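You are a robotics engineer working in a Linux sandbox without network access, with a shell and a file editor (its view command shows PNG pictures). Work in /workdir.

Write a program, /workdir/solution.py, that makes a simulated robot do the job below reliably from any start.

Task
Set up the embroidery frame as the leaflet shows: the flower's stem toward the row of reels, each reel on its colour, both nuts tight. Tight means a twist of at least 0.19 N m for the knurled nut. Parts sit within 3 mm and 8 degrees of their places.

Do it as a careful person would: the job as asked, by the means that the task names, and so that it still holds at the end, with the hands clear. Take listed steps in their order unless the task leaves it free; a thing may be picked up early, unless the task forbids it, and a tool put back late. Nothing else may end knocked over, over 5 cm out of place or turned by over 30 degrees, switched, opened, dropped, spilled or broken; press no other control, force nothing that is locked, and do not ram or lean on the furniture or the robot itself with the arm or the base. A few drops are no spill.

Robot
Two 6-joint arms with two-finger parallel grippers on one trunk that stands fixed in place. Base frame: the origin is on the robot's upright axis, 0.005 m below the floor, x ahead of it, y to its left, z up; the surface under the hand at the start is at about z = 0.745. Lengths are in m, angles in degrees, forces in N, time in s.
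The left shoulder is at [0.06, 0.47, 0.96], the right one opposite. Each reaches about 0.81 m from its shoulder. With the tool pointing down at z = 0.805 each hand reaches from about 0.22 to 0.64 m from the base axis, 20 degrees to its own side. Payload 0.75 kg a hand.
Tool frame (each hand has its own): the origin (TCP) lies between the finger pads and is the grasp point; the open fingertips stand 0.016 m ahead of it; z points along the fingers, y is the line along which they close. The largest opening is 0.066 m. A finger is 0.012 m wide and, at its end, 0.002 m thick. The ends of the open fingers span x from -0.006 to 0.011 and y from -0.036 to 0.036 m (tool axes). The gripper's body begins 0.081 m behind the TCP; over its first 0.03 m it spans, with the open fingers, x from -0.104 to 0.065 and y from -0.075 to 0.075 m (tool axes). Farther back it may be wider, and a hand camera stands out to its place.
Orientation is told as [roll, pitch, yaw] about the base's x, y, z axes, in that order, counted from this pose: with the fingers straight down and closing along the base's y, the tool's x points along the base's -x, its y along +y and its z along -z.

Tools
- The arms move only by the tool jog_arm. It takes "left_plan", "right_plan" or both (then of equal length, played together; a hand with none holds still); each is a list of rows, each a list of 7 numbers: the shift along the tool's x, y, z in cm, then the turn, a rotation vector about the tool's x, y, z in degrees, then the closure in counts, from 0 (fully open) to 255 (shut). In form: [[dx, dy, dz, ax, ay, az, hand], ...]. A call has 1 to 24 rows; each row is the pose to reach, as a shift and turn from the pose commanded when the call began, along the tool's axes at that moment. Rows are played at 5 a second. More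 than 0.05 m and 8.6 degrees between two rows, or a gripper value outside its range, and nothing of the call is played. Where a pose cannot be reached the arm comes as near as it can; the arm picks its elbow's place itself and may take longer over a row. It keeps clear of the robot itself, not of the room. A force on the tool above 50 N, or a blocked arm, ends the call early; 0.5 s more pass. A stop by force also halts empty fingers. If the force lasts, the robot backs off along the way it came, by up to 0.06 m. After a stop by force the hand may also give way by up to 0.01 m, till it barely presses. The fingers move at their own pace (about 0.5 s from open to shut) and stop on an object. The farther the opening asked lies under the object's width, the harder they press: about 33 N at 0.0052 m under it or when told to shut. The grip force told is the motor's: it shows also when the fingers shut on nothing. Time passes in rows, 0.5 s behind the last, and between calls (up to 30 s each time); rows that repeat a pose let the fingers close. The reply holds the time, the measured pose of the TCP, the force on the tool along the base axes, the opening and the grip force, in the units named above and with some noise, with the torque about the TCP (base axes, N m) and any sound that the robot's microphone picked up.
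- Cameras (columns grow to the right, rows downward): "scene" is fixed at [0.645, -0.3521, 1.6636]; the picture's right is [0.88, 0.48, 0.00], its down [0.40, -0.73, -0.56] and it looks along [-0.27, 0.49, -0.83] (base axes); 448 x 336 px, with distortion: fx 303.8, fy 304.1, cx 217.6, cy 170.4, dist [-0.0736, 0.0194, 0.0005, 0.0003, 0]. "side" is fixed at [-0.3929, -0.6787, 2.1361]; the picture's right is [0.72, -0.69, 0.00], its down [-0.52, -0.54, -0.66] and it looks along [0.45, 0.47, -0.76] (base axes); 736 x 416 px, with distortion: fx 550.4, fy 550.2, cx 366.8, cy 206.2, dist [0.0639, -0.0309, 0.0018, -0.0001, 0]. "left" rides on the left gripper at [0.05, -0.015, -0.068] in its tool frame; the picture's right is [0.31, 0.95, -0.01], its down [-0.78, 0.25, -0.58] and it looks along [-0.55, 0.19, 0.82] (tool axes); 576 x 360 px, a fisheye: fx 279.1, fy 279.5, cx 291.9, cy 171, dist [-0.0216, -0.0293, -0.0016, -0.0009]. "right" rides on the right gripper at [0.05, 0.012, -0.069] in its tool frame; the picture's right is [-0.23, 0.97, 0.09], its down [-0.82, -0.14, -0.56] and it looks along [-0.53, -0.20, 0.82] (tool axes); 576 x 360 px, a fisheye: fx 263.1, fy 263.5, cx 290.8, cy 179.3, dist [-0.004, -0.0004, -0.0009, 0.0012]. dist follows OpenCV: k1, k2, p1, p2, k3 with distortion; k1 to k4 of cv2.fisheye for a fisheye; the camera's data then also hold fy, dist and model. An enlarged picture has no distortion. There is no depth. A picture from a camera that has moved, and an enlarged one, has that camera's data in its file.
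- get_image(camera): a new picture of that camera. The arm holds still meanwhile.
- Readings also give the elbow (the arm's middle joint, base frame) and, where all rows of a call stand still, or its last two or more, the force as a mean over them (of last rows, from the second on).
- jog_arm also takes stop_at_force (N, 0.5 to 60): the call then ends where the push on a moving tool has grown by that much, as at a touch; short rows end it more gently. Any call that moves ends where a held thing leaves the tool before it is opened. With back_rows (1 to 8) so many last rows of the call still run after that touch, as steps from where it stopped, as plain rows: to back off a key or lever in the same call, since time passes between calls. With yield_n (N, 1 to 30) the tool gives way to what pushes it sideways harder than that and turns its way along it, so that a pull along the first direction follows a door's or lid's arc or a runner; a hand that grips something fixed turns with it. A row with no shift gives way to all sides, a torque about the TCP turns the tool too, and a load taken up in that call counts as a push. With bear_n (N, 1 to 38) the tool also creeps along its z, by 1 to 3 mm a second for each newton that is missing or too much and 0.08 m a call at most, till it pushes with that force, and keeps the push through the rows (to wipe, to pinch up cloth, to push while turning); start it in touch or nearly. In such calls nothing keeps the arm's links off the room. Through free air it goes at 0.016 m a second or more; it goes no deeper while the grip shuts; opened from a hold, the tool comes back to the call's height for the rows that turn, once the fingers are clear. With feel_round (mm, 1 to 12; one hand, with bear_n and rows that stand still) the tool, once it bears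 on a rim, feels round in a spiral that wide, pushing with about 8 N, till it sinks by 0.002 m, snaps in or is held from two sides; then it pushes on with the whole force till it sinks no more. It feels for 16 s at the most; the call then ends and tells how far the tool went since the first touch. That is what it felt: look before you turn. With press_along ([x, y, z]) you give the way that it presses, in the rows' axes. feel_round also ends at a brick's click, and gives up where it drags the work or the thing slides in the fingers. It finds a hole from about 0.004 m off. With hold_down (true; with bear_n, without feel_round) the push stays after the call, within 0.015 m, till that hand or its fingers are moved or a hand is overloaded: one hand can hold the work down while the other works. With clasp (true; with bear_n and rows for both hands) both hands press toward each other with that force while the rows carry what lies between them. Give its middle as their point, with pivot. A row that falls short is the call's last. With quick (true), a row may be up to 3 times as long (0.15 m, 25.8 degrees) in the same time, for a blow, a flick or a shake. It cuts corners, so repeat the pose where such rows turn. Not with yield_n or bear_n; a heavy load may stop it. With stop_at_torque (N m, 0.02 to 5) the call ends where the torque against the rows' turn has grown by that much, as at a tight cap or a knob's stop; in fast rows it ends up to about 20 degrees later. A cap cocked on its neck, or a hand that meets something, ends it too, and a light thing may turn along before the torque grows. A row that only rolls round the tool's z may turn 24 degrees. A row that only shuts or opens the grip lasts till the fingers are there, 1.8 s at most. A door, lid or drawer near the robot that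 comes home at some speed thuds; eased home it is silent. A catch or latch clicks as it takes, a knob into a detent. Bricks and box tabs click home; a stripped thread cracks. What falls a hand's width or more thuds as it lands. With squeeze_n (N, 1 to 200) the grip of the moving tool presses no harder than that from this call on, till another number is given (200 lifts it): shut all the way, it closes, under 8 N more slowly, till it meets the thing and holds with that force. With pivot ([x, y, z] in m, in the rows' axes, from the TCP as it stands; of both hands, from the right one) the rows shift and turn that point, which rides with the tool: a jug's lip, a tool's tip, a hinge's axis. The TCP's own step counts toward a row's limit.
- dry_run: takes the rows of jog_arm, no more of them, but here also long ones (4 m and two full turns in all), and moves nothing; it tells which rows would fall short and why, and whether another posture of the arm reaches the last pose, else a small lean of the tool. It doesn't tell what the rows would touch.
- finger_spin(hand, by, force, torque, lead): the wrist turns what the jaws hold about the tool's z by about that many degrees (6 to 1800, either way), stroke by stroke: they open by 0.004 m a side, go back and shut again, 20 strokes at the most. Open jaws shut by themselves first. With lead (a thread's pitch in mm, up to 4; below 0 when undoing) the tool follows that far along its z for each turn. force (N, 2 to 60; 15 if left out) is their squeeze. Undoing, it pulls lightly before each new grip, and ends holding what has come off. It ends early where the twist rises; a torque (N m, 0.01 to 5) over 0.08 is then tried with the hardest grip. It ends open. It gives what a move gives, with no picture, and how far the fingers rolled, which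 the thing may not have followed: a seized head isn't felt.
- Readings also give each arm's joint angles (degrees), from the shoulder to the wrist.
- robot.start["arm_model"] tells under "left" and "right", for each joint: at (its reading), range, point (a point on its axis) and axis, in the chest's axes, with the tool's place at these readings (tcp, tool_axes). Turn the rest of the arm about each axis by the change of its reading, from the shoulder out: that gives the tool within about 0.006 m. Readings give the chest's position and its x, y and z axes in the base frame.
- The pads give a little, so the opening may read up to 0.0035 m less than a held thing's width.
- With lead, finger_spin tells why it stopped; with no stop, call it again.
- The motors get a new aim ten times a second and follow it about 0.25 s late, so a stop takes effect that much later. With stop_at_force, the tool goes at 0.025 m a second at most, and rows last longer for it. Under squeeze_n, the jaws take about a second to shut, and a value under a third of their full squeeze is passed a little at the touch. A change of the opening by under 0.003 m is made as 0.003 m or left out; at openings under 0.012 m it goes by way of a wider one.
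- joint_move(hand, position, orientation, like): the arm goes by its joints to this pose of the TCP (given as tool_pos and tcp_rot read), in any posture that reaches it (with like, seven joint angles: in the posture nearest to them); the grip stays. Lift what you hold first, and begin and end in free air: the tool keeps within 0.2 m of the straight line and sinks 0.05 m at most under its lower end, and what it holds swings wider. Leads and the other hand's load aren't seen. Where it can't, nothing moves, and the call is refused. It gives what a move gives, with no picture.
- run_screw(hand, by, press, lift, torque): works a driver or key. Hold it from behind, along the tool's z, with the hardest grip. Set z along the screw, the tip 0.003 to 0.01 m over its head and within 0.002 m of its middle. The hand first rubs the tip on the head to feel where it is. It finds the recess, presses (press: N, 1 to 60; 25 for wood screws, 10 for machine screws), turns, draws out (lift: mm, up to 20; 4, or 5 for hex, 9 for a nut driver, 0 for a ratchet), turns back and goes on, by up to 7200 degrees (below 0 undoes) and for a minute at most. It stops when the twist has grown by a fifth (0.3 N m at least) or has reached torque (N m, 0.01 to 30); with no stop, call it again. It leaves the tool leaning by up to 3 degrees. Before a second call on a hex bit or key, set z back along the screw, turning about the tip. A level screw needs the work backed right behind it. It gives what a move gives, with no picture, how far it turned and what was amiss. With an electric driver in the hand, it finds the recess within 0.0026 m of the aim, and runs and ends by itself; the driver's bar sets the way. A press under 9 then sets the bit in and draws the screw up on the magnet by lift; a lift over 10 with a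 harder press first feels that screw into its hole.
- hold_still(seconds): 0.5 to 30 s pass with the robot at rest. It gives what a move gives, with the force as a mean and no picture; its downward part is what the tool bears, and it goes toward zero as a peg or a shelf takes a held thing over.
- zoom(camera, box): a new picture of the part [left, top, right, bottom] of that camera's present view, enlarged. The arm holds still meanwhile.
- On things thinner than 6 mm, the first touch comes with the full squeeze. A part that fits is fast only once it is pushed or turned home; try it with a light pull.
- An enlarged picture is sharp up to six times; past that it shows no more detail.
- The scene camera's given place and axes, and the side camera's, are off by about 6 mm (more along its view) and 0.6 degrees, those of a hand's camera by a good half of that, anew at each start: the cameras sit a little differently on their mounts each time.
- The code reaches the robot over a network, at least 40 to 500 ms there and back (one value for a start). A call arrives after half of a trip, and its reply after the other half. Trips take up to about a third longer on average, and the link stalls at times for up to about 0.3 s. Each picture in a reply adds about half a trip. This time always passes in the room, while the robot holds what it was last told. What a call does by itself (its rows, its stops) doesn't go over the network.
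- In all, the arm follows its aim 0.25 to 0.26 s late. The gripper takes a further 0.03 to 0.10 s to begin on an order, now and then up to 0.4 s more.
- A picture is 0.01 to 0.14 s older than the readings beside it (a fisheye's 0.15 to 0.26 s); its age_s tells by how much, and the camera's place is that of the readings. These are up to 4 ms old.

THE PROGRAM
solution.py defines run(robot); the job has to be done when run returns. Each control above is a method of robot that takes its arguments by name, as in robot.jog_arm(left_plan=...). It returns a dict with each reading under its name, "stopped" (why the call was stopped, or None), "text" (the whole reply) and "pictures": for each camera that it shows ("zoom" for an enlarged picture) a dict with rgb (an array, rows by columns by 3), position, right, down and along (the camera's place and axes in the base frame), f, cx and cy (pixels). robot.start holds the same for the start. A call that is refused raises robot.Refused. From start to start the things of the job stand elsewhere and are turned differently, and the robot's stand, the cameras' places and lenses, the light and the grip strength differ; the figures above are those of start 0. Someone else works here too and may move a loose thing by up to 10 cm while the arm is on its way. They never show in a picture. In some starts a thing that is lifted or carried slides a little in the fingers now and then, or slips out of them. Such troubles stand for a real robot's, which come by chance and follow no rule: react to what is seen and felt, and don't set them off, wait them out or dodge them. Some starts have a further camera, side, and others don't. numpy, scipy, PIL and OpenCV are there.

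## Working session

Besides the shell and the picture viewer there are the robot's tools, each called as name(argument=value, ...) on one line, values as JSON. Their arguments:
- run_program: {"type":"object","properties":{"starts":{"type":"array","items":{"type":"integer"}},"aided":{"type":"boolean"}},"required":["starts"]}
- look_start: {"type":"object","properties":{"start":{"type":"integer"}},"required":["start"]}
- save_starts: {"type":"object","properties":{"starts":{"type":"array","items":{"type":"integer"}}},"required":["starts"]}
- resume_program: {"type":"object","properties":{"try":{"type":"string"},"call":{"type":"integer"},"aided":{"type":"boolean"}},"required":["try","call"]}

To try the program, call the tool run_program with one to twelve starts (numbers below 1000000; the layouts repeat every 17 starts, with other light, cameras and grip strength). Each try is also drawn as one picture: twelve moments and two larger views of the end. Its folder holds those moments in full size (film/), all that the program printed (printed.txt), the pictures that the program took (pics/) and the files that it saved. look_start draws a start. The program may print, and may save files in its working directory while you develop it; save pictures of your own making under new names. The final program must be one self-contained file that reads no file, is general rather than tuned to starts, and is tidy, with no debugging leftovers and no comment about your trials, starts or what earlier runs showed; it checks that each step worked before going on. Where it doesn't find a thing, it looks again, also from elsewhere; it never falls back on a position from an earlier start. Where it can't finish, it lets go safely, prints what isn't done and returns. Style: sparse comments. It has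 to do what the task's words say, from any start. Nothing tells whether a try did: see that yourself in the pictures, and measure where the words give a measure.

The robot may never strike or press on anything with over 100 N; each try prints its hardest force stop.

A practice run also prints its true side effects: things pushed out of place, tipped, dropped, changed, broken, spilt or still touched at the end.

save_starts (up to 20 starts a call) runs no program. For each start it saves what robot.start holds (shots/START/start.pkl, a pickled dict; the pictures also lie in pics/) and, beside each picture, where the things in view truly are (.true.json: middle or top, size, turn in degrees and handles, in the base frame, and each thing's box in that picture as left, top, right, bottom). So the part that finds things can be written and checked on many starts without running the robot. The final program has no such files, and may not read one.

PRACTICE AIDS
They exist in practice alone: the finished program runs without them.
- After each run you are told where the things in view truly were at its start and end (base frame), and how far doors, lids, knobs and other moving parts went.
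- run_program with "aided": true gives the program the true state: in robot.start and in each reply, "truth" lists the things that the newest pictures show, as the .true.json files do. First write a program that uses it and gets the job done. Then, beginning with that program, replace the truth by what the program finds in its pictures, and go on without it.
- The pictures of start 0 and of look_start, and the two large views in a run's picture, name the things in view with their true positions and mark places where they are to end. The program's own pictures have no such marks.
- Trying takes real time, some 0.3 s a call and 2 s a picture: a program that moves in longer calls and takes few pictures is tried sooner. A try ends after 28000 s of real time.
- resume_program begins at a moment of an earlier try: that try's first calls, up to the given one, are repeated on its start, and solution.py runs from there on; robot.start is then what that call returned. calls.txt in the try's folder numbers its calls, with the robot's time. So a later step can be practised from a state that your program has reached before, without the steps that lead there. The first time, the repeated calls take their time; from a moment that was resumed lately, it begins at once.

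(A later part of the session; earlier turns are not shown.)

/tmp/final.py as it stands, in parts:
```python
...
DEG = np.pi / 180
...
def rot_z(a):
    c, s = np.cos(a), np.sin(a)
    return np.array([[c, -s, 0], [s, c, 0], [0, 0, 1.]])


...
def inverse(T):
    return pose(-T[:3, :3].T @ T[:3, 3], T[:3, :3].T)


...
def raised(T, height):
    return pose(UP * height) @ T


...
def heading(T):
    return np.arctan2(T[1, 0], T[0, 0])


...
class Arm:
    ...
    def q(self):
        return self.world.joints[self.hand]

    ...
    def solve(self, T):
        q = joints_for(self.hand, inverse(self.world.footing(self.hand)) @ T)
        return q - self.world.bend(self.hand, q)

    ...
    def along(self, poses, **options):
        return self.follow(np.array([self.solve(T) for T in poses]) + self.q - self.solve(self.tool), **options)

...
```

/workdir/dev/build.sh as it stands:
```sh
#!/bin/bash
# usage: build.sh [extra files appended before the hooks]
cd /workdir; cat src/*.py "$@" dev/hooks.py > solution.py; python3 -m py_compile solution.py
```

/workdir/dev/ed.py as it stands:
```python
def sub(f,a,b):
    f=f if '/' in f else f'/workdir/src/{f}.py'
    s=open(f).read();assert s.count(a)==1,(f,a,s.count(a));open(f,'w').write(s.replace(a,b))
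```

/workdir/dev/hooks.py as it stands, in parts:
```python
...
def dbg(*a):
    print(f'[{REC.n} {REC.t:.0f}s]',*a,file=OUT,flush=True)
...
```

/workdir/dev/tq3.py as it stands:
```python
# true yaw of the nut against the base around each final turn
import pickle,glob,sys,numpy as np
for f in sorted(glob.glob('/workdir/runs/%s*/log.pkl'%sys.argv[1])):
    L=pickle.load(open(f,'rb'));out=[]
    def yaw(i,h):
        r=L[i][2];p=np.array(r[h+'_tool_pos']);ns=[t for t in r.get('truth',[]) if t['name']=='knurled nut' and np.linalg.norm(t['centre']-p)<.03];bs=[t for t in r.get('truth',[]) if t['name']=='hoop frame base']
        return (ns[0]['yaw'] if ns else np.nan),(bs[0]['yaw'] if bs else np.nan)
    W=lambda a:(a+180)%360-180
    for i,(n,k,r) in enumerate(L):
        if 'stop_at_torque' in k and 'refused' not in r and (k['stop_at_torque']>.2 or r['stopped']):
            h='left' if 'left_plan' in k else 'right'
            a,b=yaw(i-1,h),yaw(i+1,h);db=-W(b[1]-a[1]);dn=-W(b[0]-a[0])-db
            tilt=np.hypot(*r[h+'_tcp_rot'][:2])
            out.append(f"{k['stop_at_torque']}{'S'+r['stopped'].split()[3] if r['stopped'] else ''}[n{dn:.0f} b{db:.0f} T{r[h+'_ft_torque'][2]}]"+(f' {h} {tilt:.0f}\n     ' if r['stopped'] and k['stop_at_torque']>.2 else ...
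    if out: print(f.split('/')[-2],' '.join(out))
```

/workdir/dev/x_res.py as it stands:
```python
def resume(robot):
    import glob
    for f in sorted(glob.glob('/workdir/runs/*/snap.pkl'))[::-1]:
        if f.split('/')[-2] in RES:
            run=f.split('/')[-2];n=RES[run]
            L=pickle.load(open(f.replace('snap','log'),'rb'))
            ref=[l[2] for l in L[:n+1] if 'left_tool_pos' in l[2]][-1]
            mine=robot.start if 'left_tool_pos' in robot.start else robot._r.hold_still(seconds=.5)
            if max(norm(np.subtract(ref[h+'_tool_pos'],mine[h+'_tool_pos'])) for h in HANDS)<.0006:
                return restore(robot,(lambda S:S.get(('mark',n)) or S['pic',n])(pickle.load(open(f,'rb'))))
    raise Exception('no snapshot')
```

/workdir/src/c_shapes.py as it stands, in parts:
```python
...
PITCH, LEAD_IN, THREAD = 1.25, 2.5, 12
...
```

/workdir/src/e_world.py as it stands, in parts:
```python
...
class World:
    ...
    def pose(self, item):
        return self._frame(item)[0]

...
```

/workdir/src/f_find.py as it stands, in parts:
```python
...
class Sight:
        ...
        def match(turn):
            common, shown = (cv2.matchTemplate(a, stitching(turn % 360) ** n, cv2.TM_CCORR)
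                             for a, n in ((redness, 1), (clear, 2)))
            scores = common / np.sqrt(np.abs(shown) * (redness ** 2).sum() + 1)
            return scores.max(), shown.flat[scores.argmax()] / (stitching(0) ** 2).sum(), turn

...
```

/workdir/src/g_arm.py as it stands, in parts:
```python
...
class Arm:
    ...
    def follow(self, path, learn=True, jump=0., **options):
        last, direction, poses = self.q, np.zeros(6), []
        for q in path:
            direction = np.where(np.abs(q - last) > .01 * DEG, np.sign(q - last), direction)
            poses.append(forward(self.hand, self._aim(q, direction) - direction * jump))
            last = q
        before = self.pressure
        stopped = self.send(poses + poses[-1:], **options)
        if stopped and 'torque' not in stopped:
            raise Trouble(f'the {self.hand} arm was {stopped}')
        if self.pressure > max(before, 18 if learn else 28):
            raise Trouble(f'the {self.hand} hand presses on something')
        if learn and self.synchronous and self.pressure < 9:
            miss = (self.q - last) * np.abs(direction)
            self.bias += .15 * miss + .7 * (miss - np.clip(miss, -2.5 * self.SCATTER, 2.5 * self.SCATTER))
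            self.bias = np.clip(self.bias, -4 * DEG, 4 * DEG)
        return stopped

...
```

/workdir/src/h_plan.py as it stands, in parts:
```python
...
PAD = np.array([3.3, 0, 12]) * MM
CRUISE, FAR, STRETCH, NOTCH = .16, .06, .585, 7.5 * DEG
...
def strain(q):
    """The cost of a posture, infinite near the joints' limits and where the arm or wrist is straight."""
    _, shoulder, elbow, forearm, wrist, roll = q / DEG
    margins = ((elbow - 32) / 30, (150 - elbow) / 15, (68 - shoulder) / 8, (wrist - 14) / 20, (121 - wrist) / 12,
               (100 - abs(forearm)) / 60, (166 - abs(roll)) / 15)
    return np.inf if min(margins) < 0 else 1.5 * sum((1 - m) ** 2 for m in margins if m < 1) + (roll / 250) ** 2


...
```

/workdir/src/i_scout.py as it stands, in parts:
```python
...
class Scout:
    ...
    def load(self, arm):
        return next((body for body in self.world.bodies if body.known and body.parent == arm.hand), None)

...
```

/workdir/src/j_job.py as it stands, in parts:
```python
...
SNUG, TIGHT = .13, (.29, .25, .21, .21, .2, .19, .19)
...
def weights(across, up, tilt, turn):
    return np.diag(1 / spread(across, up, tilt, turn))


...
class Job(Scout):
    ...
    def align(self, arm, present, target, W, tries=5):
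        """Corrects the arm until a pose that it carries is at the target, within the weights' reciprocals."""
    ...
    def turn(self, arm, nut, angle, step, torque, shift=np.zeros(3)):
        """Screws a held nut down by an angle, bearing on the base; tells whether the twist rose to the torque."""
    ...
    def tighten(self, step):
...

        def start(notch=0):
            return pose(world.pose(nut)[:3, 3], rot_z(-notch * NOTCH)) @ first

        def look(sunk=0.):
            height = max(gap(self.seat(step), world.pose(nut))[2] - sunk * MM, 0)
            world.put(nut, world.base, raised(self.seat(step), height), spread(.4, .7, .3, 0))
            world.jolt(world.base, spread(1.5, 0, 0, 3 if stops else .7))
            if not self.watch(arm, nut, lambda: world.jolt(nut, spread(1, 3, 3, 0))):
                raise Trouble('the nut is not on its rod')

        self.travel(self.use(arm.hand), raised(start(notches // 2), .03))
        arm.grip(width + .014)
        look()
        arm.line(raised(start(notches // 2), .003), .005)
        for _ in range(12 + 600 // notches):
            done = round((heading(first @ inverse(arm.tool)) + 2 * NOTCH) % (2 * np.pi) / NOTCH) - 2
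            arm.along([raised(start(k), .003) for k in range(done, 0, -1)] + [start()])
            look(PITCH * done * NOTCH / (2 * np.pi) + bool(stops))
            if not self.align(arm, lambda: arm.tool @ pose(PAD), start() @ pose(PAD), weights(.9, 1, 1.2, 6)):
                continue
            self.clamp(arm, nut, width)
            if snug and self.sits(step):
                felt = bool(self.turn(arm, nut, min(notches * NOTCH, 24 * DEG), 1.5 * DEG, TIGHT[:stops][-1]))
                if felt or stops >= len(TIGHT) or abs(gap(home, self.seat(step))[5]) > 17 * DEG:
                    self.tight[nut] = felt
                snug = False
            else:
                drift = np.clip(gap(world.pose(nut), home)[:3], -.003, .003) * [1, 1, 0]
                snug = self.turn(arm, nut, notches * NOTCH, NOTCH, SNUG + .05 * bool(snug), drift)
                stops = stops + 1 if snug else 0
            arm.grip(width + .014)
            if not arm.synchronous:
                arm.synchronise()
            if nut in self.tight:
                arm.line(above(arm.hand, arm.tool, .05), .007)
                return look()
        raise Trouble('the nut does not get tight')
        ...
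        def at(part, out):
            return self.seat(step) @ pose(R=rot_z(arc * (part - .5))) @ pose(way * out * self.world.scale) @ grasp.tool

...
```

```bash
cd /workdir && cat > dev/elb.py <<'E'
# nudge misses against the elbow angle
import glob,re,pickle,sys,numpy as np
R=[]
for run in sorted(sum((glob.glob(f'/workdir/runs/{b}_*') for b in sys.argv[1:]),[])):
    L=pickle.load(open(run+'/log.pkl','rb'));kind=''
    for l in open(run+'/dbg.txt'):
        if 'MARK advance' in l: kind=l.split()[-1]
        m=re.match(r'\[(\d+) \d+s\] +moved (\w+) 1 miss \[([^\]]*)\]',l)
        if m:
            i=int(m[1]);e=np.array(m[3].split(),float);q=L[i][2][m[2]+'_joint angles']
            R.append((q[3],e[2]))
            if abs(e[2])>7: print(run[-12:],i,kind,q[1],q[3],q[5],e[:3],L[i][2][m[2]+'_contact_force'])
R=np.array(R)
for a in (10,20,25,28,31,34,37,40,45,50,60,80):
    b=a+(3 if 25<=a<40 else 5 if 20<=a<50 else 10);k=(R[:,0]>=a)&(R[:,0]<b)
    if k.any(): print(a,k.sum(),R[k,1].mean().round(2),R[k,1].std().round(2))
E
python3 dev/elb.py 034 035 043
```

```text
034_start216 528 nut 61.4 30.6 62.9 [ 1.4 -2.5  9.9] [-14.9, 18.2, -1.7]
034_start216 530 nut 62.7 26.9 64.9 [ 3.8 -3.2 18.3] [-14.9, 19.6, -1.2]
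034_start216 531 nut 62.9 26.8 65.0 [ 4.  -3.1 16.4] [7.6, -9.5, 2.7]
034_start216 532 nut 63.4 30.2 64.0 [ -1.8   1.5 -11.5] [14.5, -19.7, -0.5]
034_start216 544 nut 61.4 30.9 62.5 [ 1.2 -3.2  9.7] [-1.6, 3.0, -4.4]
034_start216 601 nut 61.3 31.8 61.7 [ 1.  -1.7  8.9] [-13.8, 18.1, -1.5]
034_start222 485 nut 57.7 32.0 78.1 [ 1.9 -2.5  9.3] [-6.3, 5.9, -0.1]
034_start222 512 nut 57.6 31.0 78.8 [ 1.8 -2.  15.5] [0.8, -1.7, -1.3]
034_start222 514 nut 60.1 27.1 80.9 [ 2.7 -3.1  9.3] [-6.9, 6.6, -3.1]
034_start222 515 nut 56.0 34.8 75.9 [ 1.9 -2.7 12.7] [19.8, -18.7, 0.2]
034_start223 512 nut 61.0 30.6 77.1 [ 1.9 -2.1  9.7] [-13.4, 14.4, -0.6]
034_start223 522 nut 62.6 27.5 78.7 [ 2.3 -1.9  7.7] [8.7, -9.5, 2.3]
034_start228 498 nut 58.2 32.1 90.4 [ 2.5 -1.6  9.6] [-10.7, 7.6, -4.9]
034_start228 594 nut 58.7 31.6 86.4 [2.4 1.2 7.7] [9.3, 6.6, -0.5]
034_start228 595 nut 58.7 31.4 86.8 [2.  1.6 9.1] [-18.4, -14.9, -2.1]
034_start228 624 nut 59.6 30.4 87.4 [2.  1.9 7.6] [6.5, 4.1, -2.2]
035_start231 464 nut 58.8 28.2 93.7 [ 1.6  2.1 10.7] [-4.5, -4.9, -4.3]
035_start232 396 nut 57.7 34.9 82.4 [1.4 1.9 7.6] [-14.2, -14.7, -1.6]
035_start233 471 nut 62.1 32.1 62.2 [-0.4  0.9 -7.5] [14.8, -18.9, -0.4]
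035_start233 569 nut 61.1 35.4 59.4 [ -2.1   2.1 -11.3] [6.8, -8.3, 0.1]
035_start233 593 nut 64.3 25.7 64.0 [ 3.4 -0.9 11.6] [-13.7, 16.1, -2.0]
035_start233 604 nut 64.5 25.6 64.7 [ 1.5 -2.8  7.3] [16.7, -21.3, -1.5]
035_start233 607 nut 64.0 26.4 64.5 [ 1.6 -2.   9.1] [3.6, -3.5, -0.2]
035_start233 635 nut 61.7 30.1 62.4 [ 1.9 -1.5 13.1] [-15.8, 17.8, -0.5]
035_start233 664 nut 62.6 28.8 62.6 [ 2.2 -1.6 13. ] [7.9, -9.8, -1.5]
035_start233 666 nut 63.9 25.7 64.0 [ 3.2 -3.2 14.6] [-12.1, 15.4, -1.9]
035_start239 501 nut 59.0 29.2 79.8 [ 0.6 -1.5  8.7] [-14.2, 14.7, -3.2]
035_start239 622 nut 57.5 33.2 76.6 [ 2.2 -1.8  9. ] [-4.6, 4.9, -5.2]
035_start243 459 nut 58.5 35.0 76.6 [ 2.4 -2.1  7.2] [-10.6, 17.3, -2.2]
035_start243 460 nut 58.6 34.2 77.2 [ 1.8 -3.4  9.8] [-13.7, 17.9, -2.6]
035_start243 491 nut 59.3 33.4 77.2 [ 1.8 -1.5  8.9] [-7.0, 9.8, 0.8]
035_start243 589 nut 59.7 33.6 77.1 [-0.  -3.3  7.5] [-13.3, 19.1, -2.8]
043_start245 443 nut 55.4 36.2 88.4 [ 2.9 -1.8  8.8] [20.7, -15.7, 0.2]
043_start245 596 nut 59.8 29.7 88.6 [1.6 1.4 7.4] [-15.7, -12.3, -2.3]
043_start245 638 nut 58.7 31.9 86.3 [2.6 2.1 8.9] [-17.5, -14.1, -1.4]
043_start245 646 nut 59.7 30.0 87.3 [ 3.   4.3 10.6] [-15.2, -13.4, -3.2]
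043_start246 124 green 55.6 48.0 45.1 [-0.9 -2.4 -8.1] [-6.1, -12.0, 2.5]
043_start246 648 nut 58.6 30.4 88.2 [1.2 1.  7.9] [-1.6, -0.4, 1.3]
043_start247 636 nut 55.4 37.7 90.3 [-0.8 -2.2  7.5] [17.3, -20.3, 0.0]
043_start248 355 nut 57.1 34.6 90.0 [-1.5 -0.8 -7.2] [8.3, 8.5, -2.0]
043_start250 507 nut 60.2 35.8 60.1 [-0.9  1.  -7.7] [-7.4, 9.4, 0.2]
043_start250 515 nut 60.8 32.3 62.5 [ 0.6 -1.3  7.4] [-14.7, 17.5, -1.4]
043_start250 564 nut 60.7 31.5 62.5 [ 1.6 -2.5 12.7] [-4.8, 5.5, 1.3]
043_start250 588 nut 60.6 35.6 59.8 [-1.9  2.1 -8.4] [6.8, -8.0, 0.1]
043_start250 597 nut 63.6 29.5 63.0 [-3.3 -0.7 -7.5] [6.5, -9.0, -2.3]
043_start250 674 nut 64.3 25.5 64.5 [ 1.1 -0.3 11.7] [12.1, -15.3, -1.7]
043_start250 694 nut 63.9 29.6 62.0 [ -2.2   2.5 -14.7] [1.7, 0.0, -4.5]
043_start250 696 nut 66.5 21.1 66.2 [-1.3 -5.6  7.1] [-12.7, 16.5, 0.1]
043_start250 699 nut 67.7 15.1 68.9 [ 3.6 -4.1 34.4] [-10.2, 12.4, 5.4]
043_start250 727 nut 58.7 39.9 59.1 [-1.6  0.5 -7.5] [0.4, -1.2, -2.9]
10 2 20.4 14.0
20 11 3.03 2.87
25 38 3.84 5.59
28 118 1.73 4.15
31 345 0.34 3.15
34 340 0.26 2.86
37 228 0.39 2.21
40 333 0.47 1.94
45 269 -0.04 1.8
50 866 -0.1 1.27
60 612 -0.1 1.1
80 368 -0.06 0.94
```

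```bash
cd /workdir && python3 - <<'E'
exec(open('dev/ed.py').read())
sub('j_job',"""        def start(notch=0):
            return pose(world.pose(nut)[:3, 3], rot_z(-notch * NOTCH)) @ first
""","""        def at(notch):
            return pose(world.pose(nut)[:3, 3], rot_z(-notch * NOTCH)) @ first

        def easiest(options):
            return min(options[:notches // 4 + 1], key=lambda k: strain(arm.solve(at(k))) + abs(k - options[0]) / 2)
""")
sub('j_job',"raised(start(notches // 2), .03)","raised(at(notches // 2), .03)")
sub('j_job',"raised(start(notches // 2), .003)","raised(at(notches // 2), .003)")
sub('j_job',"""            done = round((heading(first @ inverse(arm.tool)) + 2 * NOTCH) % (2 * np.pi) / NOTCH) - 2
            arm.along([raised(start(k), .003) for k in range(done, 0, -1)] + [start()])
            look(PITCH * done * NOTCH / (2 * np.pi) + bool(stops))
            if not self.align(arm, lambda: arm.tool @ pose(PAD), start() @ pose(PAD), weights(.9, 1, 1.2, 6)):
""","""            start, end = easiest(range(notches)), easiest(range(notches, 0, -1))
            done = round((heading(first @ inverse(arm.tool)) + 2 * NOTCH) % (2 * np.pi) / NOTCH) - 2
            arm.along([raised(at(k), .003) for k in range(done, start, -1)] + [at(start)])
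            look(PITCH * (done - start) * NOTCH / (2 * np.pi) + bool(stops))
            if not self.align(arm, lambda: arm.tool @ pose(PAD), at(start) @ pose(PAD), weights(.9, 1, 1.2, 6)):
""")
sub('j_job',"min(notches * NOTCH, 24 * DEG), 1.5 * DEG, TIGHT[:stops][-1]))","min((end - start) * NOTCH, 24 * DEG), 1.5 * DEG, TIGHT[:stops][-1]))")
sub('j_job',"self.turn(arm, nut, notches * NOTCH, NOTCH, SNUG","self.turn(arm, nut, (end - start) * NOTCH, NOTCH, SNUG")
sub('g_arm',"""            self.bias += .15 * miss + .7 * (miss - np.clip(miss, -2.5 * self.SCATTER, 2.5 * self.SCATTER))
            self.bias = np.clip(self.bias, -4 * DEG, 4 * DEG)
""","""            # A nearly straight arm misses erratically.
            excess = (miss - np.clip(miss, -2.5 * self.SCATTER, 2.5 * self.SCATTER)) * (self.q[2] > 38 * DEG)
            self.bias = np.clip(self.bias + .15 * miss + .7 * excess, -4 * DEG, 4 * DEG)
""")
E
for r in 043_start250 043_start245; do grep "MARK advance nut\|stroke " runs/$r/dbg.txt; done; cat dev/x_nut.py
```

```text
[446 780s] === MARK advance nut
[480 837s] === MARK advance nut
[480 837s] stroke left tilt 40 12
[708 1195s] === MARK advance nut
[708 1195s] stroke left tilt 40 12
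[874 1404s] === MARK advance nut
[912 1459s] === MARK advance nut
[912 1459s] stroke left tilt -0 43
[370 619s] === MARK advance nut
[393 671s] === MARK advance nut
[420 716s] === MARK advance nut
[420 716s] stroke left tilt -0 43
[549 978s] === MARK advance nut
[582 1034s] === MARK advance nut
[582 1034s] stroke right tilt 18 21
RES={'029_start203':435,'029_start200':460,'029_start216':309}
def run(robot):
    job=resume(robot);w=job.world
    job.traced|=set(w.all('nut'))
    for step in job.steps():
        if not job.done(step):
            job.install(step);break
    job.withdraw()
```

```bash
cd /workdir && sed -i "1s/.*/RES={'043_start250':480,'043_start245':420}/" dev/x_nut.py && dev/build.sh dev/x_res.py dev/x_nut.py
```

```text
(no output)
```

resume_program(try="043_start250", call=480, aided=true)

```text
start 250: the program ran to its end; ended at 1157 s after 201 calls; force stops 0; side effects: none; picture: runs/044_start250/film.png
truly, at the start (base frame, m): hoop frame base middle [0.473, 0.049, 0.803], turned 174.0 degrees; frame post middle [0.343, -0.183, 0.769], turned -107.0 degrees; frame post middle [0.31, -0.242, 0.769], turned -120.0 degrees; hoop cradle middle [0.434, 0.348, 0.754], turned -83.0 degrees; hooped flower embroidery middle [0.713, 0.37, 0.752], turned -7.0 degrees; clamp ring middle [0.533, -0.218, 0.748], turned 84.0 degrees; green floss reel middle [0.457, -0.379, 0.763], turned 5.0 degrees; pink floss reel middle [0.422, -0.236, 0.763], turned 153.0 degrees; yellow floss reel middle [0.583, -0.377, 0.763], turned 61.0 degrees; pincushion middle [0.371, -0.358, 0.762], turned -11.0 degrees; knurled nut middle [0.362, -0.287, 0.751], turned -85.0 degrees; knurled nut middle [0.431, -0.139, 0.751], turned 44.0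 degrees; embroidery frame leaflet middle [0.762, -0.068, 0.876], turned -96.0 degrees
truly, at the end (base frame, m): hoop frame base middle [0.478, 0.05, 0.803], turned 174.0 degrees; frame post middle [0.567, 0.006, 0.794], turned 159.0 degrees; frame post middle [0.382, 0.027, 0.794], turned -127.0 degrees; hoop cradle middle [0.475, 0.016, 0.83], turned -6.0 degrees; hooped flower embroidery middle [0.474, 0.016, 0.832], turned 175.0 degrees; clamp ring middle [0.475, 0.016, 0.846], turned 174.0 degrees; green floss reel middle [0.59, 0.117, 0.788], turned 111.0 degrees; pink floss reel middle [0.543, 0.122, 0.788], turned -144.0 degrees; yellow floss reel middle [0.497, 0.127, 0.788], turned 164.0 degrees; pincushion middle [0.409, 0.131, 0.787], turned 12.0 degrees; knurled nut middle [0.567, 0.006, 0.859], turned -90.0 degrees; knurled nut middle [0.431, -0.139, 0.751], turned 44.0 degrees; grey thread cone middle [0.545, 0.572, 0.801], turned 110.0 degrees; blank card middle [0.334, -0.713, 0.756], turned -90.0 degrees
calls 201, real 424 s, cpu 8 s
```

resume_program(try="043_start245", call=420, aided=true)

```text
start 245: the simulator could not run this start; take another
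```

```bash
cd /workdir && python3 dev/elb.py 044; grep "turn \|stroke\|TROUBLE\|RETR" runs/044_start250/dbg.txt | cut -c1-140; python3 dev/tq3.py 044
```

```text
044_start250 113 nut 56.6 40.6 53.9 [ 1.8 -2.3  8.3] [-4.0, 4.3, -0.6]
044_start250 114 nut 56.6 40.6 53.9 [ 1.9 -2.3  8.3] [0.1, 1.3, 1.1]
40 50 1.09 2.68
[0 0s] stroke left tilt 40 12
[13 863s] turn 75 0.13 stop False w 0.0256 Tz 0.17 before ((0.866, -10.0, 0), ([0.473, 0.049], 174.0))
[23 877s] turn 75 0.13 stop False w 0.0254 Tz 0.25 before ((0.865, -87.0, 0), ([0.473, 0.049], 174.0))
[28 885s] turn 75 0.13 stop False w 0.0256 Tz 0.17 before ((0.865, -161.0, 0), ([0.473, 0.049], 174.0))
[36 897s] turn 75 0.13 stop False w 0.0252 Tz 0.24 before ((0.865, 122.0, 0), ([0.474, 0.049], 174.0))
[41 907s] turn 75 0.13 stop False w 0.0256 Tz 0.25 before ((0.864, 50.0, 0), ([0.473, 0.049], 174.0))
[48 917s] turn 75 0.13 stop False w 0.0254 Tz 0.2 before ((0.864, -26.0, 0), ([0.474, 0.049], 174.0))
[58 930s] turn 75 0.13 stop False w 0.0257 Tz 0.26 before ((0.864, -100.0, 0), ([0.474, 0.049], 174.0))
[64 941s] turn 75 0.13 stop False w 0.0252 Tz 0.22 before ((0.864, -175.0, 0), ([0.474, 0.049], 174.0))
[74 954s] turn 75 0.13 stop False w 0.0257 Tz 0.18 before ((0.863, 111.0, 0), ([0.474, 0.048], 174.0))
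[84 968s] turn 75 0.13 stop False w 0.0252 Tz 0.25 before ((0.863, 35.0, 0), ([0.474, 0.049], 174.0))
[89 977s] turn 75 0.13 stop False w 0.0257 Tz 0.3 before ((0.863, -39.0, 0), ([0.474, 0.049], 174.0))
[94 986s] turn 75 0.13 stop False w 0.0252 Tz 0.22 before ((0.863, -114.0, 0), ([0.474, 0.049], 174.0))
[101 997s] turn 75 0.13 stop False w 0.0257 Tz 0.23 before ((0.862, 172.0, 0), ([0.474, 0.049], 174.0))
[107 1007s] turn 75 0.13 stop False w 0.0252 Tz 0.22 before ((0.862, 97.0, 0), ([0.475, 0.048], 173.0))
[117 1021s] turn 75 0.13 stop False w 0.0257 Tz 0.23 before ((0.862, 23.0, 0), ([0.476, 0.048], 173.0))
[125 1034s] turn 75 0.13 stop False w 0.0252 Tz 0.24 before ((0.861, -53.0, 0), ([0.475, 0.049], 174.0))
[130 1043s] turn 75 0.13 stop False w 0.0257 Tz 0.28 before ((0.861, -127.0, 0), ([0.475, 0.049], 174.0))
[135 1052s] turn 75 0.13 stop False w 0.025 Tz 0.26 before ((0.861, 158.0, 0), ([0.475, 0.05], 174.0))
[140 1061s] turn 75 0.13 stop False w 0.0257 Tz 0.23 before ((0.861, 84.0, 0), ([0.475, 0.05], 174.0))
[145 1070s] turn 75 0.13 stop False w 0.025 Tz 0.22 before ((0.86, 8.0, 0), ([0.475, 0.05], 174.0))
[155 1084s] turn 75 0.13 stop False w 0.0257 Tz 0.22 before ((0.86, -67.0, 0), ([0.475, 0.05], 174.0))
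[160 1094s] turn 75 0.13 stop False w 0.025 Tz 0.22 before ((0.86, -142.0, 0), ([0.475, 0.05], 174.0))
[167 1104s] turn 75 0.13 stop False w 0.0257 Tz 0.25 before ((0.86, 143.0, 0), ([0.476, 0.05], 174.0))
[174 1116s] turn 75 0.13 stop False w 0.025 Tz 0.24 before ((0.859, 69.0, 0), ([0.476, 0.05], 174.0))
[180 1126s] turn 75 0.13 stop False w 0.0256 Tz 0.31 before ((0.859, -6.0, 0), ([0.477, 0.05], 174.0))
[186 1134s] turn 75 0.13 stop True w 0.0252 Tz -0.47 before ((0.859, -78.0, 0), ([0.477, 0.049], 173.0))
[193 1143s] turn 24 0.29 stop True w 0.025 Tz -0.23 before ((0.859, -90.0, 0), ([0.478, 0.05], 174.0))
044_start250 0.13S3[n13 b-1 T-0.47] 0.29S7[n0 b-0 T-0.23] left 40
     
```

```bash
cd /workdir && dev/build.sh dev/x_all.py && cat > dev/audit.sh <<'E'
#!/bin/bash
# short audit of a batch
cd /workdir
for r in runs/$1_*; do echo "## ${r##*/} hoop $(grep 'ASKEW\|STRADDLE' $r/dbg.txt | sed 's/\[[0-9]* [0-9]*s\] //; s/ASKEW //; s/ true (/\//; s/, 0)//; s/STRADDLE.*/S/' | tr '\n' ' ') stops $(grep 'turn [0-9]* 0.\(29\|25\|21\|2\|19\) stop True' $r/dbg.txt | awk '{printf "%s ",$5}') coax $(grep -c coax $r/dbg.txt)"
awk '/surveyed/{f=1} f' $r/dbg.txt | grep "TROUBLE\|RETRIEVE.*False\|found\|thud\|SURVEY\|REFUSED\|Traceback" | sed 's/ [0-9]*s\]/]/; s/  */ /g' | cut -c1-${W:-100} | head -${N:-14}; done
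E
chmod +x dev/audit.sh
```

```text
(no output)
```

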